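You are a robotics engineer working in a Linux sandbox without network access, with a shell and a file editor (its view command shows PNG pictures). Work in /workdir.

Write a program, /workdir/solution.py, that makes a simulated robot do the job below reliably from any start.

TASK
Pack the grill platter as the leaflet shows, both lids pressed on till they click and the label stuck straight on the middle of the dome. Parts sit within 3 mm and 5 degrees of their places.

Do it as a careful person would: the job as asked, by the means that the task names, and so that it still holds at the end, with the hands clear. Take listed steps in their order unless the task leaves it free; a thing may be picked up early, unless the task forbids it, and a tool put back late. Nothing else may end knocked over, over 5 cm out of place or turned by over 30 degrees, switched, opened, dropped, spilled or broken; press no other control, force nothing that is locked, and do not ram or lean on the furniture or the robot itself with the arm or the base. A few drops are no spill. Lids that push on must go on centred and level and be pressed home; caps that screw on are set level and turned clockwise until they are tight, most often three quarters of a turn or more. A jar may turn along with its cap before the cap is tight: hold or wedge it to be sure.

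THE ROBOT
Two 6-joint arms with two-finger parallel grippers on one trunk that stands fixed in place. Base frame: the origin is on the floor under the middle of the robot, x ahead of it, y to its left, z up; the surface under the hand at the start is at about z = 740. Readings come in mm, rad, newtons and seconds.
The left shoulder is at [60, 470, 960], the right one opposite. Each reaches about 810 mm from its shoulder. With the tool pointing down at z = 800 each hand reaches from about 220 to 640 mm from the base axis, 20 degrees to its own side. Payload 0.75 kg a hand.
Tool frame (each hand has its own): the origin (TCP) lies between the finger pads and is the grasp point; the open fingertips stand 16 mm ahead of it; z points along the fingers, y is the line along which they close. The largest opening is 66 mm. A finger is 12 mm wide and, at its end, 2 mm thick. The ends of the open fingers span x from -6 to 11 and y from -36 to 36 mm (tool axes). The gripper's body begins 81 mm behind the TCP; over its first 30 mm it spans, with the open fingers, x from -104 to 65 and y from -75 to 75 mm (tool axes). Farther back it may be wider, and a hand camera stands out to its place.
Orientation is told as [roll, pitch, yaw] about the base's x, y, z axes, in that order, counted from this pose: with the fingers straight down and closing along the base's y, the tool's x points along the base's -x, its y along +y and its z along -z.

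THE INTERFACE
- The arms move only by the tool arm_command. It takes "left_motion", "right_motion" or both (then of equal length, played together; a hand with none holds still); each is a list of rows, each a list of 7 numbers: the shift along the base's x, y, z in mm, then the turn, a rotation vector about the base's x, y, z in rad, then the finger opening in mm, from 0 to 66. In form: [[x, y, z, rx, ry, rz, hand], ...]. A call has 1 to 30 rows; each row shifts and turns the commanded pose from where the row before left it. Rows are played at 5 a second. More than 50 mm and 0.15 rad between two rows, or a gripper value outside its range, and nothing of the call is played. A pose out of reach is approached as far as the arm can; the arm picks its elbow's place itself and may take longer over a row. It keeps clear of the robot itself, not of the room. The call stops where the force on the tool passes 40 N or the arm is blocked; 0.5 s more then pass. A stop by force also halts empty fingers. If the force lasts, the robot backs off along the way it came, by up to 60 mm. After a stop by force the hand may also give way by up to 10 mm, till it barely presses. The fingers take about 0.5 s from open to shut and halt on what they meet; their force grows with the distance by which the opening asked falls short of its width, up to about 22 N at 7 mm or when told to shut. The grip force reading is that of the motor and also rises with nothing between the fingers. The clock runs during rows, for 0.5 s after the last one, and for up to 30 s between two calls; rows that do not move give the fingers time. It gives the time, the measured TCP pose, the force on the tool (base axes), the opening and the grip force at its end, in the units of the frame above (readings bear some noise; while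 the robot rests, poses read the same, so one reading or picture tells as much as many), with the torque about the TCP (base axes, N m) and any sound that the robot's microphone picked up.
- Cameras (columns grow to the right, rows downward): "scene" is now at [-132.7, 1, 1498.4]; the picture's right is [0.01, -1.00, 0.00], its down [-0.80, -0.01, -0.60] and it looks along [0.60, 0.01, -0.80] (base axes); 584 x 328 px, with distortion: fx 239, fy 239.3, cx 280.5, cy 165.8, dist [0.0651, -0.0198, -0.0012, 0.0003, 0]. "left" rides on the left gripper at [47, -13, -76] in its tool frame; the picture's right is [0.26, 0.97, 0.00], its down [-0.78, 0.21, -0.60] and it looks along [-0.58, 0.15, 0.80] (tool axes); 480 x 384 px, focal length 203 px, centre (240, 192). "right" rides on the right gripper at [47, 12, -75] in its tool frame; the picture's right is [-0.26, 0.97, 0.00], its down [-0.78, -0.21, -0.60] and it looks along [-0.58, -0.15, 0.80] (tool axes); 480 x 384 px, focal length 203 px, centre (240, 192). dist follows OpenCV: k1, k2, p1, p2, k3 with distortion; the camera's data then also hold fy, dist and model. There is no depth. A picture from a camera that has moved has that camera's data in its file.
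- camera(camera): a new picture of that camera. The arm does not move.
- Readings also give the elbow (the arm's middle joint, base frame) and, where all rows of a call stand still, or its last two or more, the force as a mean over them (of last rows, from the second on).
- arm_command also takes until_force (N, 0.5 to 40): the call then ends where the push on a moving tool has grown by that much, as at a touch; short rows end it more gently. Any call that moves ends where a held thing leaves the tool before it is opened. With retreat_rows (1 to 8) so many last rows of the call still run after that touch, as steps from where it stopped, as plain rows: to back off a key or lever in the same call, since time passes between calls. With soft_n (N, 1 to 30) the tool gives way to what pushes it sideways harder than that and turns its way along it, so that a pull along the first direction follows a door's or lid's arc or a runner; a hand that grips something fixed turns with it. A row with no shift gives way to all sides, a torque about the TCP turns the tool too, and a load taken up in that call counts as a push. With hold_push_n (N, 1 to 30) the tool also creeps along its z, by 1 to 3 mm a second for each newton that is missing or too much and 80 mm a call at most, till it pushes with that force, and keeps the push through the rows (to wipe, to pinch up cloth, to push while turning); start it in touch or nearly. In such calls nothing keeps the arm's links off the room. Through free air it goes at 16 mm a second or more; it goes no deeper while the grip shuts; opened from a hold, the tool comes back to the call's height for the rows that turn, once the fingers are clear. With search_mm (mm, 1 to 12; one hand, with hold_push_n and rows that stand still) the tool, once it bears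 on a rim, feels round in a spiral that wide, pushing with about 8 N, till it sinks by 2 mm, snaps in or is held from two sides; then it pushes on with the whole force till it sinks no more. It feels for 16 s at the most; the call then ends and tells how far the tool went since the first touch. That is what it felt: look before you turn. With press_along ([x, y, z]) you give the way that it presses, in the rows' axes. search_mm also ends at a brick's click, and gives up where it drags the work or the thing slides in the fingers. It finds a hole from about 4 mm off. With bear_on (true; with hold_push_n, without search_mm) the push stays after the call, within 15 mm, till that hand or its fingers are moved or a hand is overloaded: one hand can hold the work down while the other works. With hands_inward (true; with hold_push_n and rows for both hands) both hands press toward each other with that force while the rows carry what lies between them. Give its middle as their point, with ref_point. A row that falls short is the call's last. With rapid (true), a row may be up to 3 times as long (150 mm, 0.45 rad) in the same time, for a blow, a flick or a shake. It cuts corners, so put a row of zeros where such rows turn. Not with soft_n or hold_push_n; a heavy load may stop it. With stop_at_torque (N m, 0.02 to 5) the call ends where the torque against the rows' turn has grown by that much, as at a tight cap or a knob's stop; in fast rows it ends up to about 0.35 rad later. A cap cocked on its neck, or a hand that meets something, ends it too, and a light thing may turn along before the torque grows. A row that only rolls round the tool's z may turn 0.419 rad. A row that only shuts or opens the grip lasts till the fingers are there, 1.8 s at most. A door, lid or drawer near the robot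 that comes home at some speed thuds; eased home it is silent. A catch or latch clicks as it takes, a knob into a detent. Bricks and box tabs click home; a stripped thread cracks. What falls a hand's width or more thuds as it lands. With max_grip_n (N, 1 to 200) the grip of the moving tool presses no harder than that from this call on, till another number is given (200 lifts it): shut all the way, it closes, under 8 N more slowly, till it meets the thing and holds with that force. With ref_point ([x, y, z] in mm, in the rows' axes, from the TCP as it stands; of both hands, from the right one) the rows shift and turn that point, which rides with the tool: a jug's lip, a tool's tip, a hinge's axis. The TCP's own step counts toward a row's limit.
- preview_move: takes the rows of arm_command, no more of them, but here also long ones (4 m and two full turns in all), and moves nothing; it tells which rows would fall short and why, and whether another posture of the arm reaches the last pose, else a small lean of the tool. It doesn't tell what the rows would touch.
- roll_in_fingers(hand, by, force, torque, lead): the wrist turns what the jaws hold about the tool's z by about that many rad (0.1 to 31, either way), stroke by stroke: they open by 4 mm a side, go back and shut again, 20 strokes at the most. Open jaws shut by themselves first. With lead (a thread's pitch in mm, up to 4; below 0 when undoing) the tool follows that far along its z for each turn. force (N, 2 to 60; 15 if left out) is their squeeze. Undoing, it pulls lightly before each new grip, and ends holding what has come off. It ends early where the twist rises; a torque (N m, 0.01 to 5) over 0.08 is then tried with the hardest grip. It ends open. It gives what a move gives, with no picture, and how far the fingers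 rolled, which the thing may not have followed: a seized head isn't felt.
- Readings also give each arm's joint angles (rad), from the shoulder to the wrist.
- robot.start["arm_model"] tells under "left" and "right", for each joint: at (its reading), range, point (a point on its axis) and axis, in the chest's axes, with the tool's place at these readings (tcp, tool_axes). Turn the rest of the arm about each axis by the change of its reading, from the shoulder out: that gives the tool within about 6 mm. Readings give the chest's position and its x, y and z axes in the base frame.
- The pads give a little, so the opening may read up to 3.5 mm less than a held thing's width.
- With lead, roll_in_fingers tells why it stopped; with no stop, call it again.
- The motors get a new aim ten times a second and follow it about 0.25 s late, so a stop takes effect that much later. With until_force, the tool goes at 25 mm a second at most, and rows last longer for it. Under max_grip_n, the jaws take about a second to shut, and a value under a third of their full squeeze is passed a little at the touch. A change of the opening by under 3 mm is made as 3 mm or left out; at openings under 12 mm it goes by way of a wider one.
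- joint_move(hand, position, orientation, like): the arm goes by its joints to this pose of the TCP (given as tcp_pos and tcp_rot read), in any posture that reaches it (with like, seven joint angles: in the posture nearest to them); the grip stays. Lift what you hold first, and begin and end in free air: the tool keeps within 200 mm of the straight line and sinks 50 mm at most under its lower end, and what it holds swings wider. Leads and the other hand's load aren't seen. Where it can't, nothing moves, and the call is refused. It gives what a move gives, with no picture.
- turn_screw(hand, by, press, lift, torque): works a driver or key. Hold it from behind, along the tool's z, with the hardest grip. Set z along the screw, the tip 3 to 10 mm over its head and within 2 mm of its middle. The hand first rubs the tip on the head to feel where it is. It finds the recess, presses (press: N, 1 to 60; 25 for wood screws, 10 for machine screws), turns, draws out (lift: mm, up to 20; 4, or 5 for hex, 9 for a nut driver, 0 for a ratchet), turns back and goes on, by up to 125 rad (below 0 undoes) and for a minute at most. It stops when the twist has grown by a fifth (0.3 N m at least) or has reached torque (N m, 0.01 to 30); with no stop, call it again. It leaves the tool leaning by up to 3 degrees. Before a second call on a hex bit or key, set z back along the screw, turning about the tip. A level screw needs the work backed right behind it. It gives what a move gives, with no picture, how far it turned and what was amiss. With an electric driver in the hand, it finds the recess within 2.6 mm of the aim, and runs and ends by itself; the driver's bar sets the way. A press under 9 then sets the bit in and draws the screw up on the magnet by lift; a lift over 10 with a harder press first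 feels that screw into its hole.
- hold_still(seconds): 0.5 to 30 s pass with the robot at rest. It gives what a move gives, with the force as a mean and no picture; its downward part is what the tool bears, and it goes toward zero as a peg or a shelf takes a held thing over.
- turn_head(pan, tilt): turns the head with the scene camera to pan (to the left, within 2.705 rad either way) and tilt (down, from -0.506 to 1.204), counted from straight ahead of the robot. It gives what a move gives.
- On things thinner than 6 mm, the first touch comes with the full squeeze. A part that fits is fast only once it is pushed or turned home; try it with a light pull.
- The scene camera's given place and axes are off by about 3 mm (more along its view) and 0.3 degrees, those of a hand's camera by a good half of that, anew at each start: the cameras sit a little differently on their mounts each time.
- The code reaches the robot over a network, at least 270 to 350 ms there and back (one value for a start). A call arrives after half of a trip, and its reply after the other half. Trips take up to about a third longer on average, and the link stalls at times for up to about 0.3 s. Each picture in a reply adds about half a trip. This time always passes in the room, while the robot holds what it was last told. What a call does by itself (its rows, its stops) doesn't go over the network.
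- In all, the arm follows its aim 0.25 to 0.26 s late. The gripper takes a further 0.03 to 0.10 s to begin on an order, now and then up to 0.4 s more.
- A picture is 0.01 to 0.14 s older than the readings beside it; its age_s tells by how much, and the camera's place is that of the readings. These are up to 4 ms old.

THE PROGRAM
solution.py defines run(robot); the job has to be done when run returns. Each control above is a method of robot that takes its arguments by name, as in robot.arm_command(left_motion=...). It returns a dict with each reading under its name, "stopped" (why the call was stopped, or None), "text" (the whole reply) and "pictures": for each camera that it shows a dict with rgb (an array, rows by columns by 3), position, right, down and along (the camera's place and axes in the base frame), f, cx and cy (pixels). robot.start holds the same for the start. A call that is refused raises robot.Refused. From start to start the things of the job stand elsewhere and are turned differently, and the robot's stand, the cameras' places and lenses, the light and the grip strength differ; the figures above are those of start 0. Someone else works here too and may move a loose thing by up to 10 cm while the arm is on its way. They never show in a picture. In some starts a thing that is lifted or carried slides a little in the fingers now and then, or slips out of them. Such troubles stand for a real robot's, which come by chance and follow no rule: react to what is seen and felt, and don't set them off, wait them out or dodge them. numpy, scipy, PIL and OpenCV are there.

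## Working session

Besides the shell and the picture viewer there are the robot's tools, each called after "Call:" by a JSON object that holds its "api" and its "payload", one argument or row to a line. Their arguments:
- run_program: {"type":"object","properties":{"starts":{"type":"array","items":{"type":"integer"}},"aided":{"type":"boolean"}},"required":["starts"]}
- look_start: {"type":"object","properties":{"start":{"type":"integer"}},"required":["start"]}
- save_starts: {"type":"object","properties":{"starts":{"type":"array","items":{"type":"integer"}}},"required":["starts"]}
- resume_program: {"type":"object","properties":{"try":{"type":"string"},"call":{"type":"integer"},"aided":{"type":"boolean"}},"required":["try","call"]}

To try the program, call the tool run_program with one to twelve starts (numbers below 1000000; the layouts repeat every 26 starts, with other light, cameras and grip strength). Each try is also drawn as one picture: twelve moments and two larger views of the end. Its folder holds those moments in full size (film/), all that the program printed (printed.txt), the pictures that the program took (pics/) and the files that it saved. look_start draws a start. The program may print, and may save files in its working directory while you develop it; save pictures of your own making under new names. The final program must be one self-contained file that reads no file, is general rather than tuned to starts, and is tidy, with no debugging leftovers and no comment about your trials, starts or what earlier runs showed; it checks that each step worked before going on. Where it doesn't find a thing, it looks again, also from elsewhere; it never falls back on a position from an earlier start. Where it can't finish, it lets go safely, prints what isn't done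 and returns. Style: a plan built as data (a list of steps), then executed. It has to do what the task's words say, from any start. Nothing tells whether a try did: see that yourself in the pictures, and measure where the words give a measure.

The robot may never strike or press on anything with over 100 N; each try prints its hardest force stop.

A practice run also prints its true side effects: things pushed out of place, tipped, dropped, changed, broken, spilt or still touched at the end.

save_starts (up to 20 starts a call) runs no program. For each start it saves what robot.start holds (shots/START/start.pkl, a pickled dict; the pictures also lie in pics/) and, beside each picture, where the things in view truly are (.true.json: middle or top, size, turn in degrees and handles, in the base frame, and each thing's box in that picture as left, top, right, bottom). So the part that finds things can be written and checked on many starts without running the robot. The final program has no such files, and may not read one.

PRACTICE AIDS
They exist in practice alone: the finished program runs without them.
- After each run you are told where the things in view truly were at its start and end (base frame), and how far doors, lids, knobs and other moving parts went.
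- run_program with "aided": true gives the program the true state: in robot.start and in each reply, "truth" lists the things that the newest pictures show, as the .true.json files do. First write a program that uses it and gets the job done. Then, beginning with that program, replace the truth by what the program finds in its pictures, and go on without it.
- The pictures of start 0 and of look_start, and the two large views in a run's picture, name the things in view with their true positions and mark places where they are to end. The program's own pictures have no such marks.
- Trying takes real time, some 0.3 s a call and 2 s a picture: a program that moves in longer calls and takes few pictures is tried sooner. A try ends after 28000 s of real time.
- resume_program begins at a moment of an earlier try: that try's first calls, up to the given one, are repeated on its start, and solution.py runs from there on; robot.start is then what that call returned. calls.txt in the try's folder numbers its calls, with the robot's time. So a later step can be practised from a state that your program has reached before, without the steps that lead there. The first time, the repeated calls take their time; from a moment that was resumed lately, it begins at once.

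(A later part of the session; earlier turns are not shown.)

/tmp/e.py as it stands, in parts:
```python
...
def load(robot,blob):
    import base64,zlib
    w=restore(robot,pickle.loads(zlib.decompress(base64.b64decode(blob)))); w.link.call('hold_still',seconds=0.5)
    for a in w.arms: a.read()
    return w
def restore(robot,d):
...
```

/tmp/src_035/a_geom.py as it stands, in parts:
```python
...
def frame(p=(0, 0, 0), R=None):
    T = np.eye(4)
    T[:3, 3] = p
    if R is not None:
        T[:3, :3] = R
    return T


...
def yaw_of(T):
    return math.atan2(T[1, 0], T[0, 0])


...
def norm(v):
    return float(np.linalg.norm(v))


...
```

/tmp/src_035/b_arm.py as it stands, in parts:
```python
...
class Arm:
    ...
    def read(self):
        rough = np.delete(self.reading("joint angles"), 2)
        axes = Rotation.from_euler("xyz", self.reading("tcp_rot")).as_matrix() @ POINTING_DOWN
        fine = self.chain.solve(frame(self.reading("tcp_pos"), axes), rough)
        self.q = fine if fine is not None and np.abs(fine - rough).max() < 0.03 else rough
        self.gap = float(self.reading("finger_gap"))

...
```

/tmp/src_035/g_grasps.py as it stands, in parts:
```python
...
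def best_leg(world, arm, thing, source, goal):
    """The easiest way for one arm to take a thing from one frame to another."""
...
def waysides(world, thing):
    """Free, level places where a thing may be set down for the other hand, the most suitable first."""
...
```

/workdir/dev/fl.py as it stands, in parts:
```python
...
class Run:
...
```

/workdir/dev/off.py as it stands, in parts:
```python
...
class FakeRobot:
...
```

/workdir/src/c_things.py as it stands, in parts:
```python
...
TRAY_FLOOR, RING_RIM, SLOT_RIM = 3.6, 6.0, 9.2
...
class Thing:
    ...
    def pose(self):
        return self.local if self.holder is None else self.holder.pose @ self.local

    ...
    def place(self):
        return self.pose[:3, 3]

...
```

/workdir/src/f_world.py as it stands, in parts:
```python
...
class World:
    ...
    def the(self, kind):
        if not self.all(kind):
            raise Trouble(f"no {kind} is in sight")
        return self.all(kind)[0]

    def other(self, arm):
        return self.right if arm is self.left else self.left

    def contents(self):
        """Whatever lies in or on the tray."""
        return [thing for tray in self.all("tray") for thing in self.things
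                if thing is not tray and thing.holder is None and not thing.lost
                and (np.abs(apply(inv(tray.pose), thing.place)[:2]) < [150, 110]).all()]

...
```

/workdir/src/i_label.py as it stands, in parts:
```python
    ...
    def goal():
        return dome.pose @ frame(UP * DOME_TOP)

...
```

Call:
{"api": "run_program", "payload": {
  "starts": [7,9,10,12,13,14,15,16],
  "aided": true
}}

```text
start 7: the program ran to its end; ended at 628 s after 269 calls; force stops 0; side effects: none; picture: runs/037_start7/film.png
truly, at the start (base frame, mm): platter tray middle [490.0, 220.0, 753.0], turned -90.0 degrees; plain patty middle [307.0, -51.0, 757.0], turned -93.0 degrees; cheese-topped patty middle [397.0, -55.0, 758.0], turned -93.0 degrees; plain patty middle [304.0, -136.0, 757.0], turned -93.0 degrees; cheese-topped patty middle [393.0, -140.0, 758.0], turned -93.0 degrees; plain patty middle [300.0, -221.0, 757.0], turned -93.0 degrees; cheese-topped patty middle [390.0, -225.0, 758.0], turned -93.0 degrees; beef sausage middle [282.0, 238.0, 759.0], turned -90.0 degrees; beef sausage middle [283.0, 98.0, 759.0], turned -90.0 degrees; beef sausage middle [332.0, 238.0, 759.0], turned -90.0 degrees; beef sausage middle [333.0, 98.0, 759.0], turned -90.0 degrees; butter cup middle [513.0, -73.0, 756.0], turned -101.0 degrees; platter label middle [571.0, -166.0, 815.0], turned -88.0 degrees; cup lid middle [595.0, -6.0, 745.0], turned -110.0 degrees; clear dome lid middle [456.0, 545.0, 771.0], turned 8.0 degrees; sausage board middle [307.0, 168.0, 744.0], turned -90.0 degrees
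truly, at the end (base frame, mm): platter tray middle [490.0, 220.0, 753.0], turned -90.0 degrees; plain patty middle [560.0, 323.0, 753.0], turned 89.0 degrees; cheese-topped patty middle [490.0, 325.0, 754.0], turned -90.0 degrees; plain patty middle [420.0, 323.0, 753.0], turned 89.0 degrees; cheese-topped patty middle [560.0, 116.0, 754.0], turned -90.0 degrees; plain patty middle [489.0, 116.0, 753.0], turned 90.0 degrees; cheese-topped patty middle [419.0, 116.0, 754.0], turned -90.0 degrees; beef sausage middle [577.0, 219.0, 755.0], turned -91.0 degrees; beef sausage middle [541.0, 219.0, 755.0], turned -90.0 degrees; beef sausage middle [403.0, 221.0, 755.0], turned -90.0 degrees; beef sausage middle [439.0, 220.0, 755.0], turned -90.0 degrees; butter cup middle [513.0, -73.0, 756.0], turned -101.0 degrees; platter label middle [571.0, -166.0, 815.0], turned -88.0 degrees; cup lid middle [595.0, -6.0, 745.0], turned -110.0 degrees; clear dome lid middle [456.0, 545.0, 771.0], turned 8.0 degrees; sausage board middle [307.0, 168.0, 744.0], turned -90.0 degrees
Trying to put the butter cup in the middle: no hand can bring the butter cup to its place
Trying to put the butter cup in the middle: no hand can bring the butter cup to its place
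Trying to put the butter cup in the middle: no hand can bring the butter cup to its place
Trying to put the butter cup in the middle: no hand can bring the butter cup to its place
Trying to put the butter cup in the middle: no hand can bring the butter cup to its place
Not done: put the butter cup in the middle; close the butter cup; close the dome; stick the label on; smooth the label

start 9: the program ran to its end; ended at 1398 s after 567 calls; force stops 0; side effects: none; picture: runs/037_start9/film.png
truly, at the start (base frame, mm): platter tray middle [512.0, 194.0, 753.0], turned -90.0 degrees; plain patty middle [316.0, -55.0, 757.0], turned -97.0 degrees; cheese-topped patty middle [405.0, -66.0, 758.0], turned -97.0 degrees; plain patty middle [305.0, -139.0, 757.0], turned -97.0 degrees; cheese-topped patty middle [394.0, -150.0, 758.0], turned -97.0 degrees; plain patty middle [295.0, -223.0, 757.0], turned -97.0 degrees; cheese-topped patty middle [384.0, -235.0, 758.0], turned -97.0 degrees; beef sausage middle [283.0, 245.0, 759.0], turned -92.0 degrees; beef sausage middle [278.0, 105.0, 759.0], turned -92.0 degrees; beef sausage middle [333.0, 243.0, 759.0], turned -92.0 degrees; beef sausage middle [328.0, 103.0, 759.0], turned -92.0 degrees; butter cup middle [506.0, -49.0, 756.0], turned -83.0 degrees; platter label middle [516.0, -212.0, 815.0], turned -64.0 degrees; cup lid middle [626.0, -21.0, 745.0], turned -78.0 degrees; clear dome lid middle [438.0, 551.0, 771.0], turned -18.0 degrees; patty board middle [350.0, -145.0, 744.0], turned -97.0 degrees
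truly, at the end (base frame, mm): platter tray middle [514.0, 193.0, 753.0], turned -90.0 degrees; plain patty middle [583.0, 297.0, 753.0], turned -91.0 degrees; cheese-topped patty middle [514.0, 297.0, 754.0], turned -90.0 degrees; plain patty middle [444.0, 296.0, 753.0], turned 89.0 degrees; cheese-topped patty middle [584.0, 90.0, 754.0], turned -88.0 degrees; plain patty middle [514.0, 90.0, 753.0], turned -90.0 degrees; cheese-topped patty middle [445.0, 88.0, 754.0], turned -90.0 degrees; beef sausage middle [599.0, 192.0, 755.0], turned -90.0 degrees; beef sausage middle [564.0, 192.0, 755.0], turned -90.0 degrees; beef sausage middle [427.0, 193.0, 755.0], turned -90.0 degrees; beef sausage middle [463.0, 193.0, 755.0], turned -90.0 degrees; platter label middle [513.0, 191.0, 803.0], turned -89.0 degrees; cup lid middle [513.0, 194.0, 774.0], turned -97.0 degrees; clear dome lid middle [514.0, 193.0, 789.0], turned -90.0 degrees; sausage board middle [305.0, 174.0, 744.0], turned -92.0 degrees
Trying to pack a cheese patty: the cheese patty isn't where it should be
Trying to pack a cheese patty: the right arm was stopped: stopped in row 8 (right hand): the held thing left the tool; the commanded pose is now the measured one
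Trying to close the butter cup: the cup lid isn't where it should be
The platter is packed.

start 10: the program ran to its end; ended at 1356 s after 553 calls; force stops 0; side effects: none; picture: runs/037_start10/film.png
truly, at the start (base frame, mm): platter tray middle [493.0, 200.0, 753.0], turned -90.0 degrees; plain patty middle [327.0, -29.0, 757.0], turned -91.0 degrees; cheese-topped patty middle [417.0, -30.0, 758.0], turned -91.0 degrees; plain patty middle [327.0, -114.0, 757.0], turned -91.0 degrees; cheese-topped patty middle [417.0, -115.0, 758.0], turned -91.0 degrees; plain patty middle [326.0, -199.0, 757.0], turned -91.0 degrees; cheese-topped patty middle [416.0, -200.0, 758.0], turned -91.0 degrees; beef sausage middle [275.0, 291.0, 759.0], turned -93.0 degrees; beef sausage middle [267.0, 151.0, 759.0], turned -93.0 degrees; beef sausage middle [325.0, 288.0, 759.0], turned -93.0 degrees; beef sausage middle [317.0, 148.0, 759.0], turned -93.0 degrees; butter cup middle [512.0, -27.0, 756.0], turned -82.0 degrees; platter label middle [587.0, -154.0, 815.0], turned -80.0 degrees; cup lid middle [595.0, -27.0, 745.0], turned -92.0 degrees; clear dome lid middle [457.0, 576.0, 771.0], turned 12.0 degrees; patty board middle [372.0, -114.0, 744.0], turned -91.0 degrees
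truly, at the end (base frame, mm): platter tray middle [493.0, 199.0, 753.0], turned -90.0 degrees; plain patty middle [563.0, 303.0, 753.0], turned 90.0 degrees; cheese-topped patty middle [492.0, 303.0, 754.0], turned -90.0 degrees; plain patty middle [422.0, 303.0, 753.0], turned 89.0 degrees; cheese-topped patty middle [563.0, 95.0, 754.0], turned -90.0 degrees; plain patty middle [492.0, 97.0, 753.0], turned -86.0 degrees; cheese-topped patty middle [422.0, 96.0, 754.0], turned -91.0 degrees; beef sausage middle [579.0, 199.0, 755.0], turned -90.0 degrees; beef sausage middle [406.0, 200.0, 755.0], turned -90.0 degrees; beef sausage middle [443.0, 200.0, 755.0], turned -90.0 degrees; platter label middle [491.0, 198.0, 803.0], turned -90.0 degrees; cup lid middle [492.0, 200.0, 774.0], turned -108.0 degrees; clear dome lid middle [493.0, 199.0, 789.0], turned 90.0 degrees; sausage board middle [296.0, 219.0, 744.0], turned -93.0 degrees
Trying to pack a plain patty: it found no way there; nothing moved
Trying to pack a plain patty: it found no way there; nothing moved
Trying to pack a plain patty: it found no way there; nothing moved
Trying to pack a cheese patty: the right arm was stopped: out of reach
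Trying to pack a cheese patty: the right arm was stopped: out of reach
Trying to pack a cheese patty: the right arm was stopped: out of reach
Trying to close the butter cup: the cup lid isn't where it should be
The platter is packed.

start 12: the program ran to its end; ended at 1187 s after 489 calls; force stops 0; side effects: none; picture: runs/037_start12/film.png
truly, at the start (base frame, mm): platter tray middle [516.0, 217.0, 753.0], turned -91.0 degrees; plain patty middle [321.0, -40.0, 757.0], turned -97.0 degrees; cheese-topped patty middle [410.0, -51.0, 758.0], turned -97.0 degrees; plain patty middle [311.0, -125.0, 757.0], turned -97.0 degrees; cheese-topped patty middle [400.0, -135.0, 758.0], turned -97.0 degrees; plain patty middle [301.0, -209.0, 757.0], turned -97.0 degrees; cheese-topped patty middle [390.0, -219.0, 758.0], turned -97.0 degrees; beef sausage middle [284.0, 276.0, 759.0], turned -93.0 degrees; beef sausage middle [276.0, 137.0, 759.0], turned -93.0 degrees; beef sausage middle [334.0, 274.0, 759.0], turned -93.0 degrees; beef sausage middle [326.0, 134.0, 759.0], turned -93.0 degrees; butter cup middle [516.0, 7.0, 756.0], turned -81.0 degrees; platter label middle [559.0, -180.0, 815.0], turned -66.0 degrees; cup lid middle [599.0, -5.0, 745.0], turned -82.0 degrees; clear dome lid middle [445.0, 571.0, 771.0], turned -16.0 degrees; sausage board middle [305.0, 205.0, 744.0], turned -93.0 degrees
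truly, at the end (base frame, mm): platter tray middle [514.0, 218.0, 753.0], turned -91.0 degrees; plain patty middle [586.0, 321.0, 753.0], turned -91.0 degrees; cheese-topped patty middle [517.0, 323.0, 754.0], turned -91.0 degrees; plain patty middle [446.0, 324.0, 753.0], turned 88.0 degrees; cheese-topped patty middle [583.0, 113.0, 754.0], turned -92.0 degrees; plain patty middle [513.0, 115.0, 753.0], turned -86.0 degrees; cheese-topped patty middle [442.0, 117.0, 754.0], turned 89.0 degrees; beef sausage middle [600.0, 217.0, 755.0], turned -91.0 degrees; beef sausage middle [428.0, 220.0, 755.0], turned -91.0 degrees; beef sausage middle [464.0, 219.0, 755.0], turned -91.0 degrees; platter label middle [514.0, 218.0, 803.0], turned -90.0 degrees; cup lid middle [514.0, 219.0, 774.0], turned -88.0 degrees; clear dome lid middle [514.0, 218.0, 789.0], turned -91.0 degrees; sausage board middle [305.0, 205.0, 744.0], turned -93.0 degrees
Trying to close the butter cup: the cup lid isn't where it should be
The platter is packed.

start 13: the program ran to its end; ended at 509 s after 208 calls; force stops 0; side effects: none; picture: runs/037_start13/film.png
truly, at the start (base frame, mm): platter tray middle [549.0, 156.0, 753.0], turned -91.0 degrees; plain patty middle [359.0, -111.0, 757.0], turned -89.0 degrees; cheese-topped patty middle [449.0, -109.0, 758.0], turned -89.0 degrees; plain patty middle [361.0, -196.0, 757.0], turned -89.0 degrees; cheese-topped patty middle [451.0, -194.0, 758.0], turned -89.0 degrees; plain patty middle [363.0, -281.0, 757.0], turned -89.0 degrees; cheese-topped patty middle [453.0, -279.0, 758.0], turned -89.0 degrees; beef sausage middle [317.0, 242.0, 759.0], turned -92.0 degrees; beef sausage middle [311.0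, 102.0, 759.0], turned -92.0 degrees; beef sausage middle [367.0, 240.0, 759.0], turned -92.0 degrees; beef sausage middle [361.0, 100.0, 759.0], turned -92.0 degrees; butter cup middle [565.0, -93.0, 756.0], turned -107.0 degrees; platter label middle [700.0, -239.0, 815.0], turned -82.0 degrees; cup lid middle [644.0, -65.0, 745.0], turned -85.0 degrees; clear dome lid middle [506.0, 506.0, 771.0], turned 14.0 degrees; sausage board middle [339.0, 171.0, 744.0], turned -92.0 degrees
truly, at the end (base frame, mm): platter tray middle [549.0, 156.0, 753.0], turned -91.0 degrees; plain patty middle [620.0, 259.0, 753.0], turned -91.0 degrees; cheese-topped patty middle [449.0, -109.0, 758.0], turned -89.0 degrees; plain patty middle [482.0, 262.0, 753.0], turned 88.0 degrees; cheese-topped patty middle [451.0, -194.0, 758.0], turned -89.0 degrees; plain patty middle [357.0, -279.0, 757.0], turned -88.0 degrees; cheese-topped patty middle [453.0, -279.0, 758.0], turned -89.0 degrees; beef sausage middle [317.0, 242.0, 759.0], turned -92.0 degrees; beef sausage middle [311.0, 102.0, 759.0], turned -92.0 degrees; beef sausage middle [367.0, 240.0, 759.0], turned -92.0 degrees; beef sausage middle [361.0, 100.0, 759.0], turned -92.0 degrees; butter cup middle [565.0, -93.0, 756.0], turned -107.0 degrees; platter label middle [700.0, -239.0, 815.0], turned -82.0 degrees; cup lid middle [644.0, -65.0, 745.0], turned -85.0 degrees; clear dome lid middle [506.0, 506.0, 771.0], turned 14.0 degrees; sausage board middle [339.0, 171.0, 744.0], turned -92.0 degrees
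Trying to pack a plain patty: the plain patty didn't come between the fingers
Trying to pack a plain patty: it found no way there; nothing moved
Trying to pack a plain patty: it found no way there; nothing moved
Trying to pack a plain patty: it found no way there; nothing moved
Trying to pack a plain patty: it found no way there; nothing moved
Trying to pack a plain patty: it found no way there; nothing moved
Not done: pack a plain patty; pack a cheese patty; pack a cheese patty; pack a cheese patty; pack a sausage; pack a sausage; pack a sausage; pack a sausage; put the butter cup in the middle; close the butter cup; close the dome; stick the label on; smooth the label

start 14: the program ran to its end; ended at 1349 s after 539 calls; force stops 0; side effects: platter label is still touched; picture: runs/037_start14/film.png
truly, at the start (base frame, mm): platter tray middle [518.0, 58.0, 753.0], turned -91.0 degrees; plain patty middle [342.0, -212.0, 757.0], turned -81.0 degrees; cheese-topped patty middle [431.0, -197.0, 758.0], turned -81.0 degrees; plain patty middle [356.0, -296.0, 757.0], turned -81.0 degrees; cheese-topped patty middle [445.0, -281.0, 758.0], turned -81.0 degrees; plain patty middle [370.0, -380.0, 757.0], turned -81.0 degrees; cheese-topped patty middle [458.0, -365.0, 758.0], turned -81.0 degrees; beef sausage middle [305.0, 149.0, 759.0], turned -89.0 degrees; beef sausage middle [308.0, 9.0, 759.0], turned -89.0 degrees; beef sausage middle [355.0, 150.0, 759.0], turned -89.0 degrees; beef sausage middle [358.0, 10.0, 759.0], turned -89.0 degrees; butter cup middle [564.0, -166.0, 756.0], turned -88.0 degrees; platter label middle [665.0, -336.0, 815.0], turned -62.0 degrees; cup lid middle [684.0, -162.0, 745.0], turned -119.0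 degrees; clear dome lid middle [509.0, 385.0, 771.0], turned 1.0 degrees; patty board middle [400.0, -289.0, 744.0], turned -81.0 degrees
truly, at the end (base frame, mm): platter tray middle [517.0, 59.0, 753.0], turned -91.0 degrees; plain patty middle [587.0, 162.0, 753.0], turned -92.0 degrees; cheese-topped patty middle [519.0, 165.0, 754.0], turned -91.0 degrees; plain patty middle [449.0, 165.0, 753.0], turned -94.0 degrees; cheese-topped patty middle [585.0, -47.0, 754.0], turned -92.0 degrees; plain patty middle [515.0, -45.0, 753.0], turned -91.0 degrees; cheese-topped patty middle [445.0, -44.0, 754.0], turned 89.0 degrees; beef sausage middle [603.0, 56.0, 755.0], turned -91.0 degrees; beef sausage middle [567.0, 57.0, 755.0], turned -91.0 degrees; beef sausage middle [430.0, 61.0, 755.0], turned -91.0 degrees; beef sausage middle [467.0, 61.0, 755.0], turned -91.0 degrees; butter cup middle [516.0, 60.0, 760.0], turned -99.0 degrees; platter label middle [282.0, 461.0, 1010.0], turned -14.0 degrees; cup lid middle [516.0, 60.0, 774.0], turned -102.0 degrees; clear dome lid middle [517.0, 59.0, 789.0], turned 89.0 degrees; patty board middle [400.0, -289.0, 744.0], turned -81.0 degrees
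Trying to pack a plain patty: the plain patty isn't where it should be
Trying to stick the label on: the tray isn't where it should be
Trying to stick the label on: not found: tray
Trying to stick the label on: not found: tray
Trying to stick the label on: not found: tray
Trying to stick the label on: not found: tray
Not done: stick the label on; smooth the label

start 15: the program ran to its end; ended at 1090 s after 451 calls; force stops 0; side effects: none; picture: runs/037_start15/film.png
truly, at the start (base frame, mm): platter tray middle [523.0, 202.0, 753.0], turned -96.0 degrees; plain patty middle [307.0, -85.0, 757.0], turned -93.0 degrees; cheese-topped patty middle [396.0, -90.0, 758.0], turned -93.0 degrees; plain patty middle [302.0, -169.0, 757.0], turned -93.0 degrees; cheese-topped patty middle [392.0, -175.0, 758.0], turned -93.0 degrees; plain patty middle [297.0, -254.0, 757.0], turned -93.0 degrees; cheese-topped patty middle [387.0, -259.0, 758.0], turned -93.0 degrees; beef sausage middle [275.0, 210.0, 759.0], turned -90.0 degrees; beef sausage middle [276.0, 70.0, 759.0], turned -90.0 degrees; beef sausage middle [325.0, 211.0, 759.0], turned -90.0 degrees; beef sausage middle [326.0, 71.0, 759.0], turned -90.0 degrees; butter cup middle [514.0, -51.0, 756.0], turned -95.0 degrees; platter label middle [630.0, -159.0, 815.0], turned -110.0 degrees; cup lid middle [598.0, -35.0, 745.0], turned -116.0 degrees; clear dome lid middle [464.0, 536.0, 771.0], turned 2.0 degrees; patty board middle [347.0, -172.0, 744.0], turned -93.0 degrees
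truly, at the end (base frame, mm): platter tray middle [523.0, 202.0, 753.0], turned -96.0 degrees; plain patty middle [605.0, 298.0, 753.0], turned -96.0 degrees; cheese-topped patty middle [534.0, 306.0, 754.0], turned -95.0 degrees; plain patty middle [464.0, 312.0, 753.0], turned 86.0 degrees; cheese-topped patty middle [583.0, 90.0, 754.0], turned 85.0 degrees; plain patty middle [512.0, 98.0, 753.0], turned 81.0 degrees; cheese-topped patty middle [443.0, 106.0, 754.0], turned -93.0 degrees; beef sausage middle [609.0, 192.0, 755.0], turned -96.0 degrees; beef sausage middle [571.0, 196.0, 755.0], turned -96.0 degrees; beef sausage middle [437.0, 211.0, 755.0], turned -96.0 degrees; beef sausage middle [473.0, 207.0, 755.0], turned -96.0 degrees; butter cup middle [523.0, 203.0, 760.0], turned -104.0 degrees; platter label middle [630.0, -159.0, 815.0], turned -110.0 degrees; cup lid middle [523.0, 203.0, 774.0], turned -131.0 degrees; clear dome lid middle [527.0, 201.0, 793.0], turned 84.0 degrees; patty board middle [347.0, -172.0, 744.0], turned -93.0 degrees
Trying to pack a cheese patty: the right arm was stopped: stopped in row 7 (right hand): the held thing left the tool; the commanded pose is now the measured one
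Trying to close the dome: the dome isn't where it should be
Trying to close the dome: not found: dome
Trying to close the dome: no hand can bring the dome to its place
Trying to close the dome: no hand can bring the dome to its place
Trying to close the dome: no hand can bring the dome to its place
Not done: close the dome; stick the label on; smooth the label

start 16: the program ran to its end; ended at 816 s after 353 calls; force stops 0; side effects: none; picture: runs/037_start16/film.png
truly, at the start (base frame, mm): platter tray middle [513.0, 187.0, 753.0], turned -93.0 degrees; plain patty middle [300.0, -83.0, 757.0], turned -89.0 degrees; cheese-topped patty middle [390.0, -81.0, 758.0], turned -89.0 degrees; plain patty middle [302.0, -168.0, 757.0], turned -89.0 degrees; cheese-topped patty middle [392.0, -166.0, 758.0], turned -89.0 degrees; plain patty middle [304.0, -253.0, 757.0], turned -89.0 degrees; cheese-topped patty middle [394.0, -251.0, 758.0], turned -89.0 degrees; beef sausage middle [282.0, 278.0, 759.0], turned -90.0 degrees; beef sausage middle [283.0, 138.0, 759.0], turned -90.0 degrees; beef sausage middle [332.0, 279.0, 759.0], turned -90.0 degrees; beef sausage middle [333.0, 139.0, 759.0], turned -90.0 degrees; butter cup middle [521.0, -20.0, 756.0], turned -88.0 degrees; platter label middle [542.0, -217.0, 815.0], turned -88.0 degrees; cup lid middle [604.0, -41.0, 745.0], turned -89.0 degrees; clear dome lid middle [431.0, 536.0, 771.0], turned 5.0 degrees; sausage board middle [308.0, 208.0, 744.0], turned -90.0 degrees
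truly, at the end (base frame, mm): platter tray middle [513.0, 187.0, 753.0], turned -93.0 degrees; plain patty middle [589.0, 287.0, 753.0], turned -93.0 degrees; cheese-topped patty middle [518.0, 290.0, 754.0], turned -96.0 degrees; plain patty middle [448.0, 295.0, 753.0], turned 85.0 degrees; cheese-topped patty middle [578.0, 79.0, 754.0], turned 87.0 degrees; plain patty middle [509.0, 84.0, 753.0], turned -90.0 degrees; cheese-topped patty middle [438.0, 86.0, 754.0], turned -93.0 degrees; beef sausage middle [599.0, 182.0, 755.0], turned -92.0 degrees; beef sausage middle [564.0, 183.0, 755.0], turned -93.0 degrees; beef sausage middle [427.0, 190.0, 755.0], turned -93.0 degrees; beef sausage middle [462.0, 190.0, 755.0], turned -93.0 degrees; butter cup middle [521.0, -20.0, 756.0], turned -88.0 degrees; platter label middle [542.0, -217.0, 815.0], turned -88.0 degrees; cup lid middle [604.0, -41.0, 745.0], turned -89.0 degrees; clear dome lid middle [431.0, 536.0, 771.0], turned 5.0 degrees; sausage board middle [308.0, 208.0, 744.0], turned -90.0 degrees
Trying to pack a plain patty: the left arm was stopped: stopped in row 23 (left hand): the held thing left the tool; the commanded pose is now the measured one
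Trying to pack a plain patty: it found no way there; nothing moved
Trying to pack a plain patty: it found no way there; nothing moved
Trying to pack a plain patty: it found no way there; nothing moved
Trying to put the butter cup in the middle: no hand can bring the butter cup to its place
Trying to put the butter cup in the middle: no hand can bring the butter cup to its place
Trying to put the butter cup in the middle: no hand can bring the butter cup to its place
Trying to put the butter cup in the middle: no hand can bring the butter cup to its place
Trying to put the butter cup in the middle: no hand can bring the butter cup to its place
Not done: put the butter cup in the middle; close the butter cup; close the dome; stick the label on; smooth the label
```

```bash
cd /workdir; python3 dev/score.py 037; t(){ grep -v -e ' look ' -e ' ease ' runs/037_start$1/trace.txt | cut -c1-170; }; echo; t 13 | tail -32; echo; t 10 | grep -B4 -A3 -e TROUBLE | head -60
```

```text
037_start10 pla 0.0/0 1.0/-1 2.2/4 | che 1.0/0 0.0/0 1.4/-1 | beesau 0.5/0 0.3/0 1.1/0 1.2/0 | butcup 1.4/0@760 | cuplid 1.4/0@774 | clelid 0.0/0@789 | plalab 2.2/0@803
037_start12 pla 0.3/0 0.8/-1 1.3/5 | che 1.6/0 0.9/-1 1.8/0 | beesau 0.7/0 0.3/0 0.7/0 0.7/0 | butcup 1.0/0@760 | cuplid 1.0/0@774 | clelid 0.0/0@789 | plalab 0.0/1@803
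037_start13 pla 0.8/0 1.4/-1 381.8/3 | che 164.7/2 248.6/2 333.1/2 | beesau 168.3/-1 161.4/-1 126.2/-1 116.7/-1 | butcup 249.5/0@756 | cuplid 240.6/0@745 | clelid 352.6/-75@771 | plalab 422.9/9@815  BAD ['patty', 'patty', 'patty', 'patty', 'sausage', 'sausage', 'sausage', 'sausage', 'cup', 'lid', 'lid', 'label']
037_start14 pla 1.8/-1 0.8/-3 0.2/0 | che 2.0/0 0.8/-1 0.3/0 | beesau 1.6/0 1.3/0 0.7/0 1.3/0 | butcup  | cuplid 1.4/0@774 | clelid 0.0/0@789 | plalab 465.6/77@1010  BAD ['label']
037_start15 pla 1.5/0 0.8/2 0.6/-3 | che 0.6/1 1.8/1 0.5/3 | beesau 1.0/0 2.5/0 0.0/0 0.5/0 | butcup 1.0/0@760 | cuplid 1.0/0@774 | clelid 4.1/0@793 | plalab 376.5/-14@815  BAD ['lid', 'label']
037_start16 pla 0.7/0 0.7/-2 1.7/3 | che 1.0/-3 0.7/0 0.9/0 | beesau 0.6/1 1.4/0 1.6/0 0.5/0 | butcup 207.2/0@756 | cuplid 245.5/0@745 | clelid 358.5/-82@771 | plalab 405.0/5@815  BAD ['cup', 'lid', 'lid', 'label']
037_start7 pla 1.0/-1 1.0/-1 1.0/0 | che 1.0/0 0.0/0 1.0/0 | beesau 1.1/-1 1.0/0 1.1/0 0.3/0 | butcup 293.9/0@756 | cuplid 249.2/0@745 | clelid 326.8/-82@771 | plalab 394.4/2@815  BAD ['cup', 'lid', 'lid', 'label']
037_start9 pla 1.0/-1 1.0/-1 1.0/0 | che 0.0/0 1.0/2 1.4/0 | beesau 1.8/0 1.2/0 0.5/0 0.3/0 | butcup 1.4/0@760 | cuplid 1.4/0@774 | clelid 0.0/0@789 | plalab 2.2/1@803

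   4 found sausage [319.0  98.7 748.0] 88 truth [ -8.0   3.3] z[748.0, 771.0] yaw -92 tilt 0
   4 found sausage [324.7 239.2 748.0] 88 truth [ -7.7   2.8] z[748.0, 771.0] yaw -92 tilt 0
   4 found sausage [369.7  97.4 740.0] 88 truth [ -8.7   2.6] z[748.0, 771.0] yaw -92 tilt 0
   4 found sausage [375.4 237.4 740.0] 87 truth [ -8.4   2.6] z[748.0, 771.0] yaw -92 tilt 0
   4 found butter cup [577.8 -95.6 740.0] 0 truth [-12.8   2.6] z[740.0, 772.0] yaw -107 tilt 0
   4 found cup lid [652.3 -67.4 740.0] 0 truth [ -8.3   2.4] z[740.0, 751.0] yaw -85 tilt 0
   4 found dome [510.8 507.0 740.0] 12 truth [ -4.8  -1.0] z[740.0, 802.0] yaw 14 tilt 0
15 STEP 1 pack a plain patty t 55.0
15 PICK left plain patty [361.9 -112.8 748.0] tilt 27 stretch 0.930
TROUBLE the plain patty didn't come between the fingers
   31 found plain patty [361.6 -110.7 748.0] 0 truth [ -2.6  -0.3] z[748.0, 766.0] yaw -89 tilt 0
31 PICK left plain patty [361.6 -110.7 748.0] tilt 27 stretch 0.926
   held gap 48.7 [  0.7   0.5   0.9] [ -2.3  -2.2   1.0] truth [ -5.4   0.7] z[781.0, 799.0] yaw -89 tilt 0
53 SET plain patty off [ -1.2   0.2   0.0] truth [ -2.0  -2.9] z[744.0, 762.0] yaw -91 tilt 0 | tray truth [ -3.0  -2.5] 
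53 STEP 2 pack a plain patty t 143.4
53 PICK right plain patty [365.5 -195.0 748.0] tilt 0 stretch 0.679
   held gap 48.4 [  0.4  -0.1  -0.3] [  0.4  -0.7  -0.2] truth [ -3.5  -1.0] z[774.0, 794.0] yaw -89 tilt 1
77 SET plain patty off [ -0.0  -0.9  -0.0] truth [ -4.2  -0.1] z[748.0, 766.0] yaw 89 tilt 0 | tray truth [ -1.7  -1.0] 
77 PICK left plain patty [348.2 -105.9 748.0] tilt 27 stretch 0.923
   held gap 48.4 [  2.1  -0.0   1.2] [ -0.3  -1.4   0.1] truth [ -3.1  -0.4] z[777.0, 796.0] yaw 89 tilt 0
98 SET plain patty off [ -0.6  -0.1  -0.0] truth [ -1.2  -1.7] z[744.0, 762.0] yaw 88 tilt 0 | tray truth [ -3.3  -2.7] 
98 STEP 3 pack a plain patty t 256.5
98 PICK right plain patty [367.1 -279.0 748.0] tilt 44 stretch 0.413
   held gap 48.1 [  1.4   0.2   0.4] [ -0.2   0.6   0.2] truth [ -3.3   0.1] z[785.0, 804.0] yaw -89 tilt 1
123 PICK right plain patty [364.0 -279.7 748.0] tilt 44 stretch 0.409
   held gap 47.8 [  0.3   0.1   0.8] [ -0.4   0.1   0.0] truth [ -3.3  -0.4] z[782.0, 800.0] yaw -88 tilt 0
144 PICK right plain patty [364.9 -279.6 748.0] tilt 44 stretch 0.409
   held gap 47.8 [  2.1   0.3   0.4] [ -1.4  -0.4  -0.1] truth [ -3.4  -0.2] z[781.0, 800.0] yaw -89 tilt 0
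166 PICK right plain patty [364.8 -279.0 748.0] tilt 44 stretch 0.409
   held gap 48.1 [  0.3   0.2  -0.1] [ -0.3  -0.0   0.2] truth [ -3.2   0.3] z[782.0, 800.0] yaw -88 tilt 0
186 PICK right plain patty [362.3 -279.9 748.0] tilt 44 stretch 0.404
   held gap 47.8 [  0.8   0.2   1.1] [ -0.5   0.2  -0.1] truth [ -4.0  -0.6] z[782.0, 801.0] yaw -88 tilt 0

   held gap 48.8 [  1.7  -0.2  -0.0] [  0.0   1.2  -0.2] truth [  3.1   1.7] z[783.0, 804.0] yaw -91 tilt 1
182 SET cheese patty off [ -0.1  -1.1   0.0] truth [  2.8   0.4] z[744.0, 764.0] yaw -90 tilt 0 | tray truth [  3.0  -0.5] 
182 STEP 6 pack a cheese patty t 444.7
182 PICK right cheese patty [412.8 -201.1 748.0] tilt 37 stretch 0.528
TROUBLE the right arm was stopped: out of reach
193 PICK right cheese patty [412.7 -200.8 748.0] tilt 37 stretch 0.528
TROUBLE the right arm was stopped: out of reach
201 PICK right cheese patty [412.2 -201.2 748.0] tilt 37 stretch 0.527
TROUBLE the right arm was stopped: out of reach
209 PICK right cheese patty [412.1 -201.5 748.0] tilt 37 stretch 0.526
   held gap 48.8 [ -3.1  -0.3   0.5] [  1.1  -6.7  -1.2] truth [  2.8   1.9] z[775.0, 796.0] yaw -91 tilt 1
239 SET cheese patty off [ -0.9   0.2   0.0] truth [  2.6   1.2] z[744.0, 764.0] yaw -91 tilt 0 | tray truth [  2.7   0.4] 
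--
    353 press 2.5 miss [  0.5  -0.7   1.5] F [  1.2   2.0   3.9] clicks 0 
    359 press 2.5 miss [  0.5   0.2   1.5] F [  1.0   1.4   4.4] clicks 0 
   went [-81.2  27.2  -0.1] truth [  2.9   1.4] z[740.0, 751.0] yaw -91 tilt 0
362 PICK left cup lid [511.1   0.6 739.9] tilt 32 stretch 0.911
TROUBLE the cup lid isn't where it should be
   376 found cup lid [509.6  -2.2 740.0] 0 truth [  4.4   4.2] z[740.0, 751.0] yaw -91 tilt 0
376 PICK left cup lid [509.6  -2.2 740.0] tilt 27 stretch 0.927
   held gap 55.7 [  1.1   0.2   0.3] [ -0.6   8.2   0.7] truth [ -0.7   4.1] z[775.0, 786.0] yaw -95 tilt 0
```

```bash
cd /workdir && cat dev/calls.py; cat dev/t13.py; grep -n -i "found no way" -r runs/037_start1[036]/calls.txt | cut -c1-300 | head; python3 - <<'E'
import pickle,numpy as np
np.set_printoptions(precision=2,suppress=True,linewidth=200)
for s in (10,13,16):
    log=pickle.load(open('/workdir/runs/037_start%d/log.pkl'%s,'rb'))
    for i,(n,kw,rep) in enumerate(log):
        if n=='joint_move':
            prev=[l for l in log[:i] if 't' in l[2]][-1][2]; h=kw['hand']
            print(s,i,h,'REF' if 'refused' in rep else 'ok',np.array(prev[h+'_joint angles']),np.array(kw['like']),np.array(prev[h+'_tcp_pos']),np.array(kw['position']))
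E
```

```text
import pickle,sys,glob,numpy as np
run=sys.argv[1]; run=run if '/' in run else sorted(glob.glob('runs/%s*'%run))[0]
log=pickle.load(open(run+'/log.pkl','rb')); lo,hi=int(sys.argv[2]),int(sys.argv[3])
for i,(n,kw,r) in enumerate(log):
    if lo<=i<=hi and 't' in r:
        a='right' if 'right_motion' in kw else 'left'; m=kw.get(a+'_motion',[[0]*7])
        extra=[l for l in r['text'].splitlines() if not l.startswith(('left','right','t:','chest','head'))]
        print(i,n[:4],a[0],len(m),'%.0f'%m[-1][-1],r[a+'_tcp_pos'],r[a+'_finger_gap'],r[a+'_gripper_force'],r[a+'_contact_force'],{k:v for k,v in kw.items() if 'motion' not in k} or '',*extra)
exec(open('dev/off.py').read()); exec(open('dev/w1.py').read())
import json
def alltruth(s):
    out=[]
    for c in('scene','left','right'):
        for t in json.load(open(f'shots/{s}/pics/000_{c}.true.json'))['things']:
            if t['centre'] not in [o['centre'] for o in out]: out.append(t)
    def mid(ks,name,z):
        P=[t for t in out if t['name'] in ks]
        if name not in [t['name'] for t in out]:
            c=np.mean([t['centre'] for t in P],0); out.append(dict(name=name,centre=list(c),yaw=P[0]['yaw'],foot_top_z=[740,748]))
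    mid(('plain patty','cheese-topped patty'),'patty board',8); mid(('beef sausage',),'sausage board',8)
    return out
if __name__=='__main__':
  for s in map(int,sys.argv[1:]):
    st=pickle.load(open(f'shots/{s}/start.pkl','rb')); w=World(FakeRobot(st)); truth_things(w,alltruth(s)); tray=w.the('tray'); t0=time.time(); out=[]
    steps=[('plain patty',p) for p in((-105,70),(-105,-70),(105,0))]+[('cheese patty',p) for p in((-105,0),(105,70),(105,-70))]+[('sausage',p) for p in LONG_POCKETS]+[('butter cup',(0,0)),('cup lid',(0,0))]
    for kind,p in steps:
        c=[t for t in w.all(kind) if t.pocket is None]
        if not c: out.append('none'); continue
        th=min(c,key=lambda t:norm(t.place-w.left.chain.shoulder)); goal=tray.pose@frame([*p,TRAY_FLOOR+(28 if kind=='cup lid' else 0)]); o=kind[:2]+':'
        for k in range(3):
            cost,leg,stop=next_leg(w,th,goal)
            if kind=='cup lid' and cost>7:
                c,a,T,sh=best_drag(w,th,goal); o+='(%.0f)'%cost
                if c<min(cost,500): o+='drag %s %.0f/%.0f %s '%(a.name[0],np.degrees(tilt_of(T)),c,sh[:2].round()); th.put(shifted(th.pose,sh),RESTING); continue
            if cost>=NO_WAY: o+='FAIL'; break
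            o+='%s%.0f/%.0f'%(leg.arm.name[0],np.degrees(tilt_of(leg.grasp)),leg.cost)+('' if stop is None else '>%d>'%(stop[2,3]-740))+('t' if leg.turn and 'patty' in kind else '')
            th.put((goal if stop is None else stop)@frame(R=rot_z(leg.turn)),RESTING)
            if stop is None: break
        th.pocket=p; out.append(o)
    print(s,'%.0fs'%(time.time()-t0),' '.join(out))
10 60 right ok [ 0.39 -0.17  0.    2.4  -0.52  0.25  0.31] [ 0.58  0.04  0.    2.49 -0.73 -0.21  0.49] [ 412.6 -353.2  928.1] [ 366.18 -238.09  872.55]
10 74 right REF [ 0.7   0.44  0.    2.12 -0.5  -0.23  0.28] [ 0.83  0.79  0.    1.32  0.04  0.22 -0.12] [ 417.1 -139.4  813. ] [503.42  17.04 839.18]
10 94 right REF [ 0.71  0.39  0.    2.18 -0.57 -0.23  0.33] [ 0.82  0.75  0.    1.37 -0.06  0.23 -0.04] [ 399.8 -147.2  818.9] [500.69   2.13 842.22]
10 115 right REF [ 0.7   0.42  0.    2.12 -0.55 -0.2   0.33] [ 0.81  0.75  0.    1.38 -0.06  0.21 -0.04] [ 417.3 -140.9  819.9] [505.04  -1.89 841.11]
10 135 right ok [ 0.71  0.42  0.    2.13 -0.51 -0.2   0.28] [ 0.82  0.74  0.    1.38 -0.08  0.23 -0.02] [ 412.5 -139.8  816.5] [501.56  -0.8  844.75]
10 451 right ok [0.63 0.61 0.   1.56 0.42 0.24 0.5 ] [ 0.7   0.5   0.    1.8   0.57 -0.21  0.84] [535.9 -98.2 855.8] [ 523.94 -108.65  889.94]
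10 482 right ok [ 0.71  0.34  0.    1.89 -0.15 -0.21  1.6 ] [ 0.76  0.37  0.    1.63 -0.12  0.21  1.11] [490.9 -94.2 950.6] [497.76 -63.63 974.6 ]
13 101 right ok [ 0.12 -0.18  0.    2.38 -0.88  0.24  0.35] [ 0.19 -0.    0.    2.45 -1.14 -0.24  0.49] [ 448.4 -458.5  952.4] [ 435.22 -354.85  893.38]
13 114 right REF [ 0.39  0.52  0.    1.99 -0.68 -0.23  0.08] [ 0.61  0.81  0.    1.29 -0.03  0.23 -0.32] [ 531.3 -243.   815.1] [604.87 -91.28 838.08]
13 134 right REF [ 0.42  0.52  0.    2.   -0.67 -0.23  0.09] [ 0.6   0.76  0.    1.36 -0.07  0.21 -0.29] [ 522.2 -234.9  809.7] [ 597.21 -103.4   840.96]
13 156 right REF [ 0.43  0.5   0.    2.02 -0.63 -0.21  0.07] [ 0.6   0.75  0.    1.38 -0.14  0.2  -0.23] [ 516.4 -235.3  810.2] [ 597.68 -110.2   843.85]
13 177 right REF [ 0.41  0.51  0.    2.02 -0.68 -0.22  0.09] [ 0.61  0.77  0.    1.34 -0.06  0.22 -0.3 ] [ 517.9 -239.3  810. ] [595.78 -97.44 841.35]
13 198 right REF [ 0.41  0.51  0.    2.02 -0.66 -0.23  0.07] [ 0.6   0.75  0.    1.37 -0.08  0.21 -0.29] [ 519.9 -241.4  810. ] [ 596.54 -104.38  843.31]
13 207 right ok [ 0.21  0.08  0.    2.48 -1.03 -0.25  0.35] [ 0.12 -0.16  0.    2.4  -0.71  0.21  0.16] [ 420.4 -350.7  856.3] [ 441.38 -450.48  934.17]
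16 74 right ok [ 0.27 -0.26  0.    2.49 -0.68  0.25  0.33] [ 0.42 -0.1   0.    2.61 -0.9  -0.2   0.48] [ 403.7 -406.3  933.6] [ 360.39 -303.13  880.44]
16 87 right REF [ 0.58  0.32  0.    2.23 -0.68 -0.21  0.29] [ 0.75  0.76  0.    1.37 -0.08  0.21 -0.09] [ 426.4 -198.6  835.5] [534.88 -30.51 838.13]
16 107 right REF [ 0.59  0.34  0.    2.23 -0.62 -0.22  0.24] [ 0.75  0.76  0.    1.37 -0.08  0.22 -0.09] [ 424.3 -196.   825.7] [534.85 -31.77 837.31]
16 127 right REF [ 0.58  0.34  0.    2.24 -0.61 -0.24  0.23] [ 0.75  0.75  0.    1.38 -0.05  0.21 -0.12] [ 423.5 -197.7  826.5] [532.55 -30.03 839.08]
16 149 right ok [ 0.62  0.42  0.    2.14 -0.45 -0.2   0.11] [ 0.77  0.78  0.    1.34 -0.03  0.23 -0.12] [ 437.9 -176.2  815.6] [530.28 -16.75 838.69]
16 231 right ok [ 0.35 -0.09  0.    2.35 -0.87  0.24  0.71] [ 0.5   0.12  0.    2.41 -1.28 -0.16  1.13] [ 441.  -369.8  926.3] [ 387.18 -256.07  850.73]
16 241 right ok [ 0.52  0.29  0.    2.37 -0.54 -0.22  0.4 ] [ 0.81  0.61  0.    1.63 -0.44  0.21  0.54] [ 400.  -248.9  809.5] [476.94 -59.44 832.1 ]
```

```bash
cd /workdir && cat dev/off.py | head -30; cat > dev/p1.py <<'E'
exec(open('/workdir/dev/fl.py').read())
for r in ('037_start7','037_start16'):
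    R=Run(r); w=restore(FakeRobot(R.log[0][2]),pickle.load(open(R.dir+'/state11.pkl','rb')))
    print(w.left.chain.limits.T, w.left.chain.upper,w.left.chain.fore,w.left.chain.hand)
    for t in w.things:
        if t not in w.contents(): print(' ',t.kind,t.place.round(),round(np.degrees(yaw_of(t.pose))))
    th=w.the('butter cup'); goal=w.the('tray').pose@frame((0,0,TRAY_FLOOR))
    print('direct',[best_leg(w,a,th,th.pose,goal).cost for a in w.arms],[norm(th.place[:2]-a.chain.shoulder[:2]) for a in w.arms],[norm(goal[:2,3]-a.chain.shoulder[:2]) for a in w.arms])
    for p in waysides(w,th):
        stop=frame(p,goal[:3,:3]); print(p,[(round(best_leg(w,a,th,th.pose,stop).cost,1),round(best_leg(w,w.other(a),th,stop,goal).cost,1)) for a in w.arms])
E
python3 dev/p1.py
```

```text
import pickle,glob,sys,time
for f in sorted(glob.glob('/workdir/src/[a-z]_*.py')): exec(compile(open(f).read(),f,'exec'))
np.set_printoptions(precision=1,suppress=True,linewidth=190,formatter={'float':lambda v:'%5.1f'%v})
KN={'platter tray':'tray','cheese-topped patty':'cheese patty','beef sausage':'sausage','clear dome lid':'dome','platter label':'label'}
def tpose(t): return frame([t['centre'][0],t['centre'][1],t['foot_top_z'][0]],rot_z(math.radians(t['yaw'])))
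def sheet(ims,cols,fn='pics/m.png'):
    ims=list(ims);H=max(i.shape[0] for i in ims);W=max(i.shape[1] for i in ims)
    ims=[cv2.copyMakeBorder(i,0,H-i.shape[0],0,W-i.shape[1],0) for i in ims]
    while len(ims)%cols: ims.append(ims[0]*0)
    cv2.imwrite(fn,np.vstack([np.hstack(ims[r:r+cols]) for r in range(0,len(ims),cols)]))
def draw(view,Ps,sc=1.5,gamma=.7,rot=True,text=''):
    im=(255*np.clip(view.rgb[...,::-1]/255.,0,1)**gamma).astype(np.uint8); im=cv2.resize(im,None,fx=sc,fy=sc,interpolation=cv2.INTER_CUBIC)
    for P,col in Ps:
        uv,d=view.project(P)
        for u in uv[d>5]:
            u=(u+.5)*sc-.5
            if 0<=u[0]<im.shape[1]-1 and 0<=u[1]<im.shape[0]-1: im[int(u[1]+.5),int(u[0]+.5)]=col
    im=im[::-1,::-1].copy() if rot else im
    cv2.putText(im,text,(3,14),0,.5,(0,255,255)); return im
class FakeRobot:
    class Refused(Exception): pass
    def __init__(s,start): s.start=start
class Replay:
    """Feeds a logged run back to the program."""
    class Refused(Exception): pass
    class End(BaseException): pass
    def __init__(s,folder,stop=None):
        s.log=[]; s.full=pickle.load(open(folder+'/log.pkl','rb')); s.files=sorted(glob.glob(folder+'/pics/*.png')); s.stop=stop
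        s.n={c:[f for f in s.files if f.endswith(c+'.png')] for c in('scene','left','right')}
        s.start=s.next('start'); s.truth=s.start.get('truth')
[[ -3.1  -1.8   0.0  -3.1  -1.8  -3.1]
 [  3.1   1.2   3.1   3.1   2.2   3.1]] 305.8656894782414 299.9864830288191 199.710840967635
  tray [494.0 222.0 740.0] -91
  feeder [627.0 -162.0 740.0] -88
  label [574.0 -163.0 815.0] -88
  patty board [355.0 -136.0 740.0] 88
  sausage board [309.0 171.0 740.0] 91
  butter cup [847.0 226.0 740.0] 0
  cup lid [599.0  -3.0 740.0] 0
  dome [460.0 547.0 740.0] 8
direct [1000.0, 1000.0] [824.3820508613077, 1050.6177381553457] [500.07048841535334, 817.3577279781603]
[325.7  60.0 748.0] [(1000.0, 1000.0), (1000.0, np.float64(0.0))]
[355.7 -45.0 748.0] [(1000.0, 1000.0), (1000.0, np.float64(0.5))]
[310.7 -45.0 748.0] [(1000.0, 1000.0), (1000.0, np.float64(0.2))]
[295.7  90.0 748.0] [(1000.0, 1000.0), (1000.0, np.float64(0.0))]
[400.7 -45.0 748.0] [(1000.0, 1000.0), (1000.0, np.float64(0.9))]
[295.7 -90.0 748.0] [(1000.0, 1000.0), (1000.0, np.float64(0.8))]
[[ -3.1  -1.8   0.0  -3.1  -1.8  -3.1]
 [  3.1   1.2   3.1   3.1   2.2   3.1]] 305.8619623294142 299.9932832581423 199.71364500203785
  tray [513.0 184.0 740.0] -93
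  feeder [592.0 -219.0 740.0] -89
  label [539.0 -220.0 815.0] -88
  patty board [347.0 -170.0 740.0] 91
  sausage board [307.0 205.0 740.0] 90
  butter cup [843.0 275.0 740.0] 0
  cup lid [603.0 -45.0 740.0] 1
  dome [434.0 532.0 740.0] 4
direct [1000.0, 1000.0] [807.2305597456342, 1081.391079053708] [536.2820698141498, 795.5709036960957]
[349.5  15.0 740.0] [(1000.0, 1000.0), (1000.0, np.float64(0.0))]
[304.5  15.0 740.0] [(1000.0, 1000.0), (1000.0, np.float64(0.0))]
[304.5 -75.0 748.0] [(1000.0, 1000.0), (1000.0, np.float64(0.5))]
[304.5  90.0 748.0] [(1000.0, 1000.0), (1000.0, np.float64(0.0))]
[349.5 -75.0 748.0] [(1000.0, 1000.0), (1000.0, np.float64(0.9))]
[394.5 -75.0 748.0] [(1000.0, 1000.0), (1000.0, np.float64(1.5))]
```

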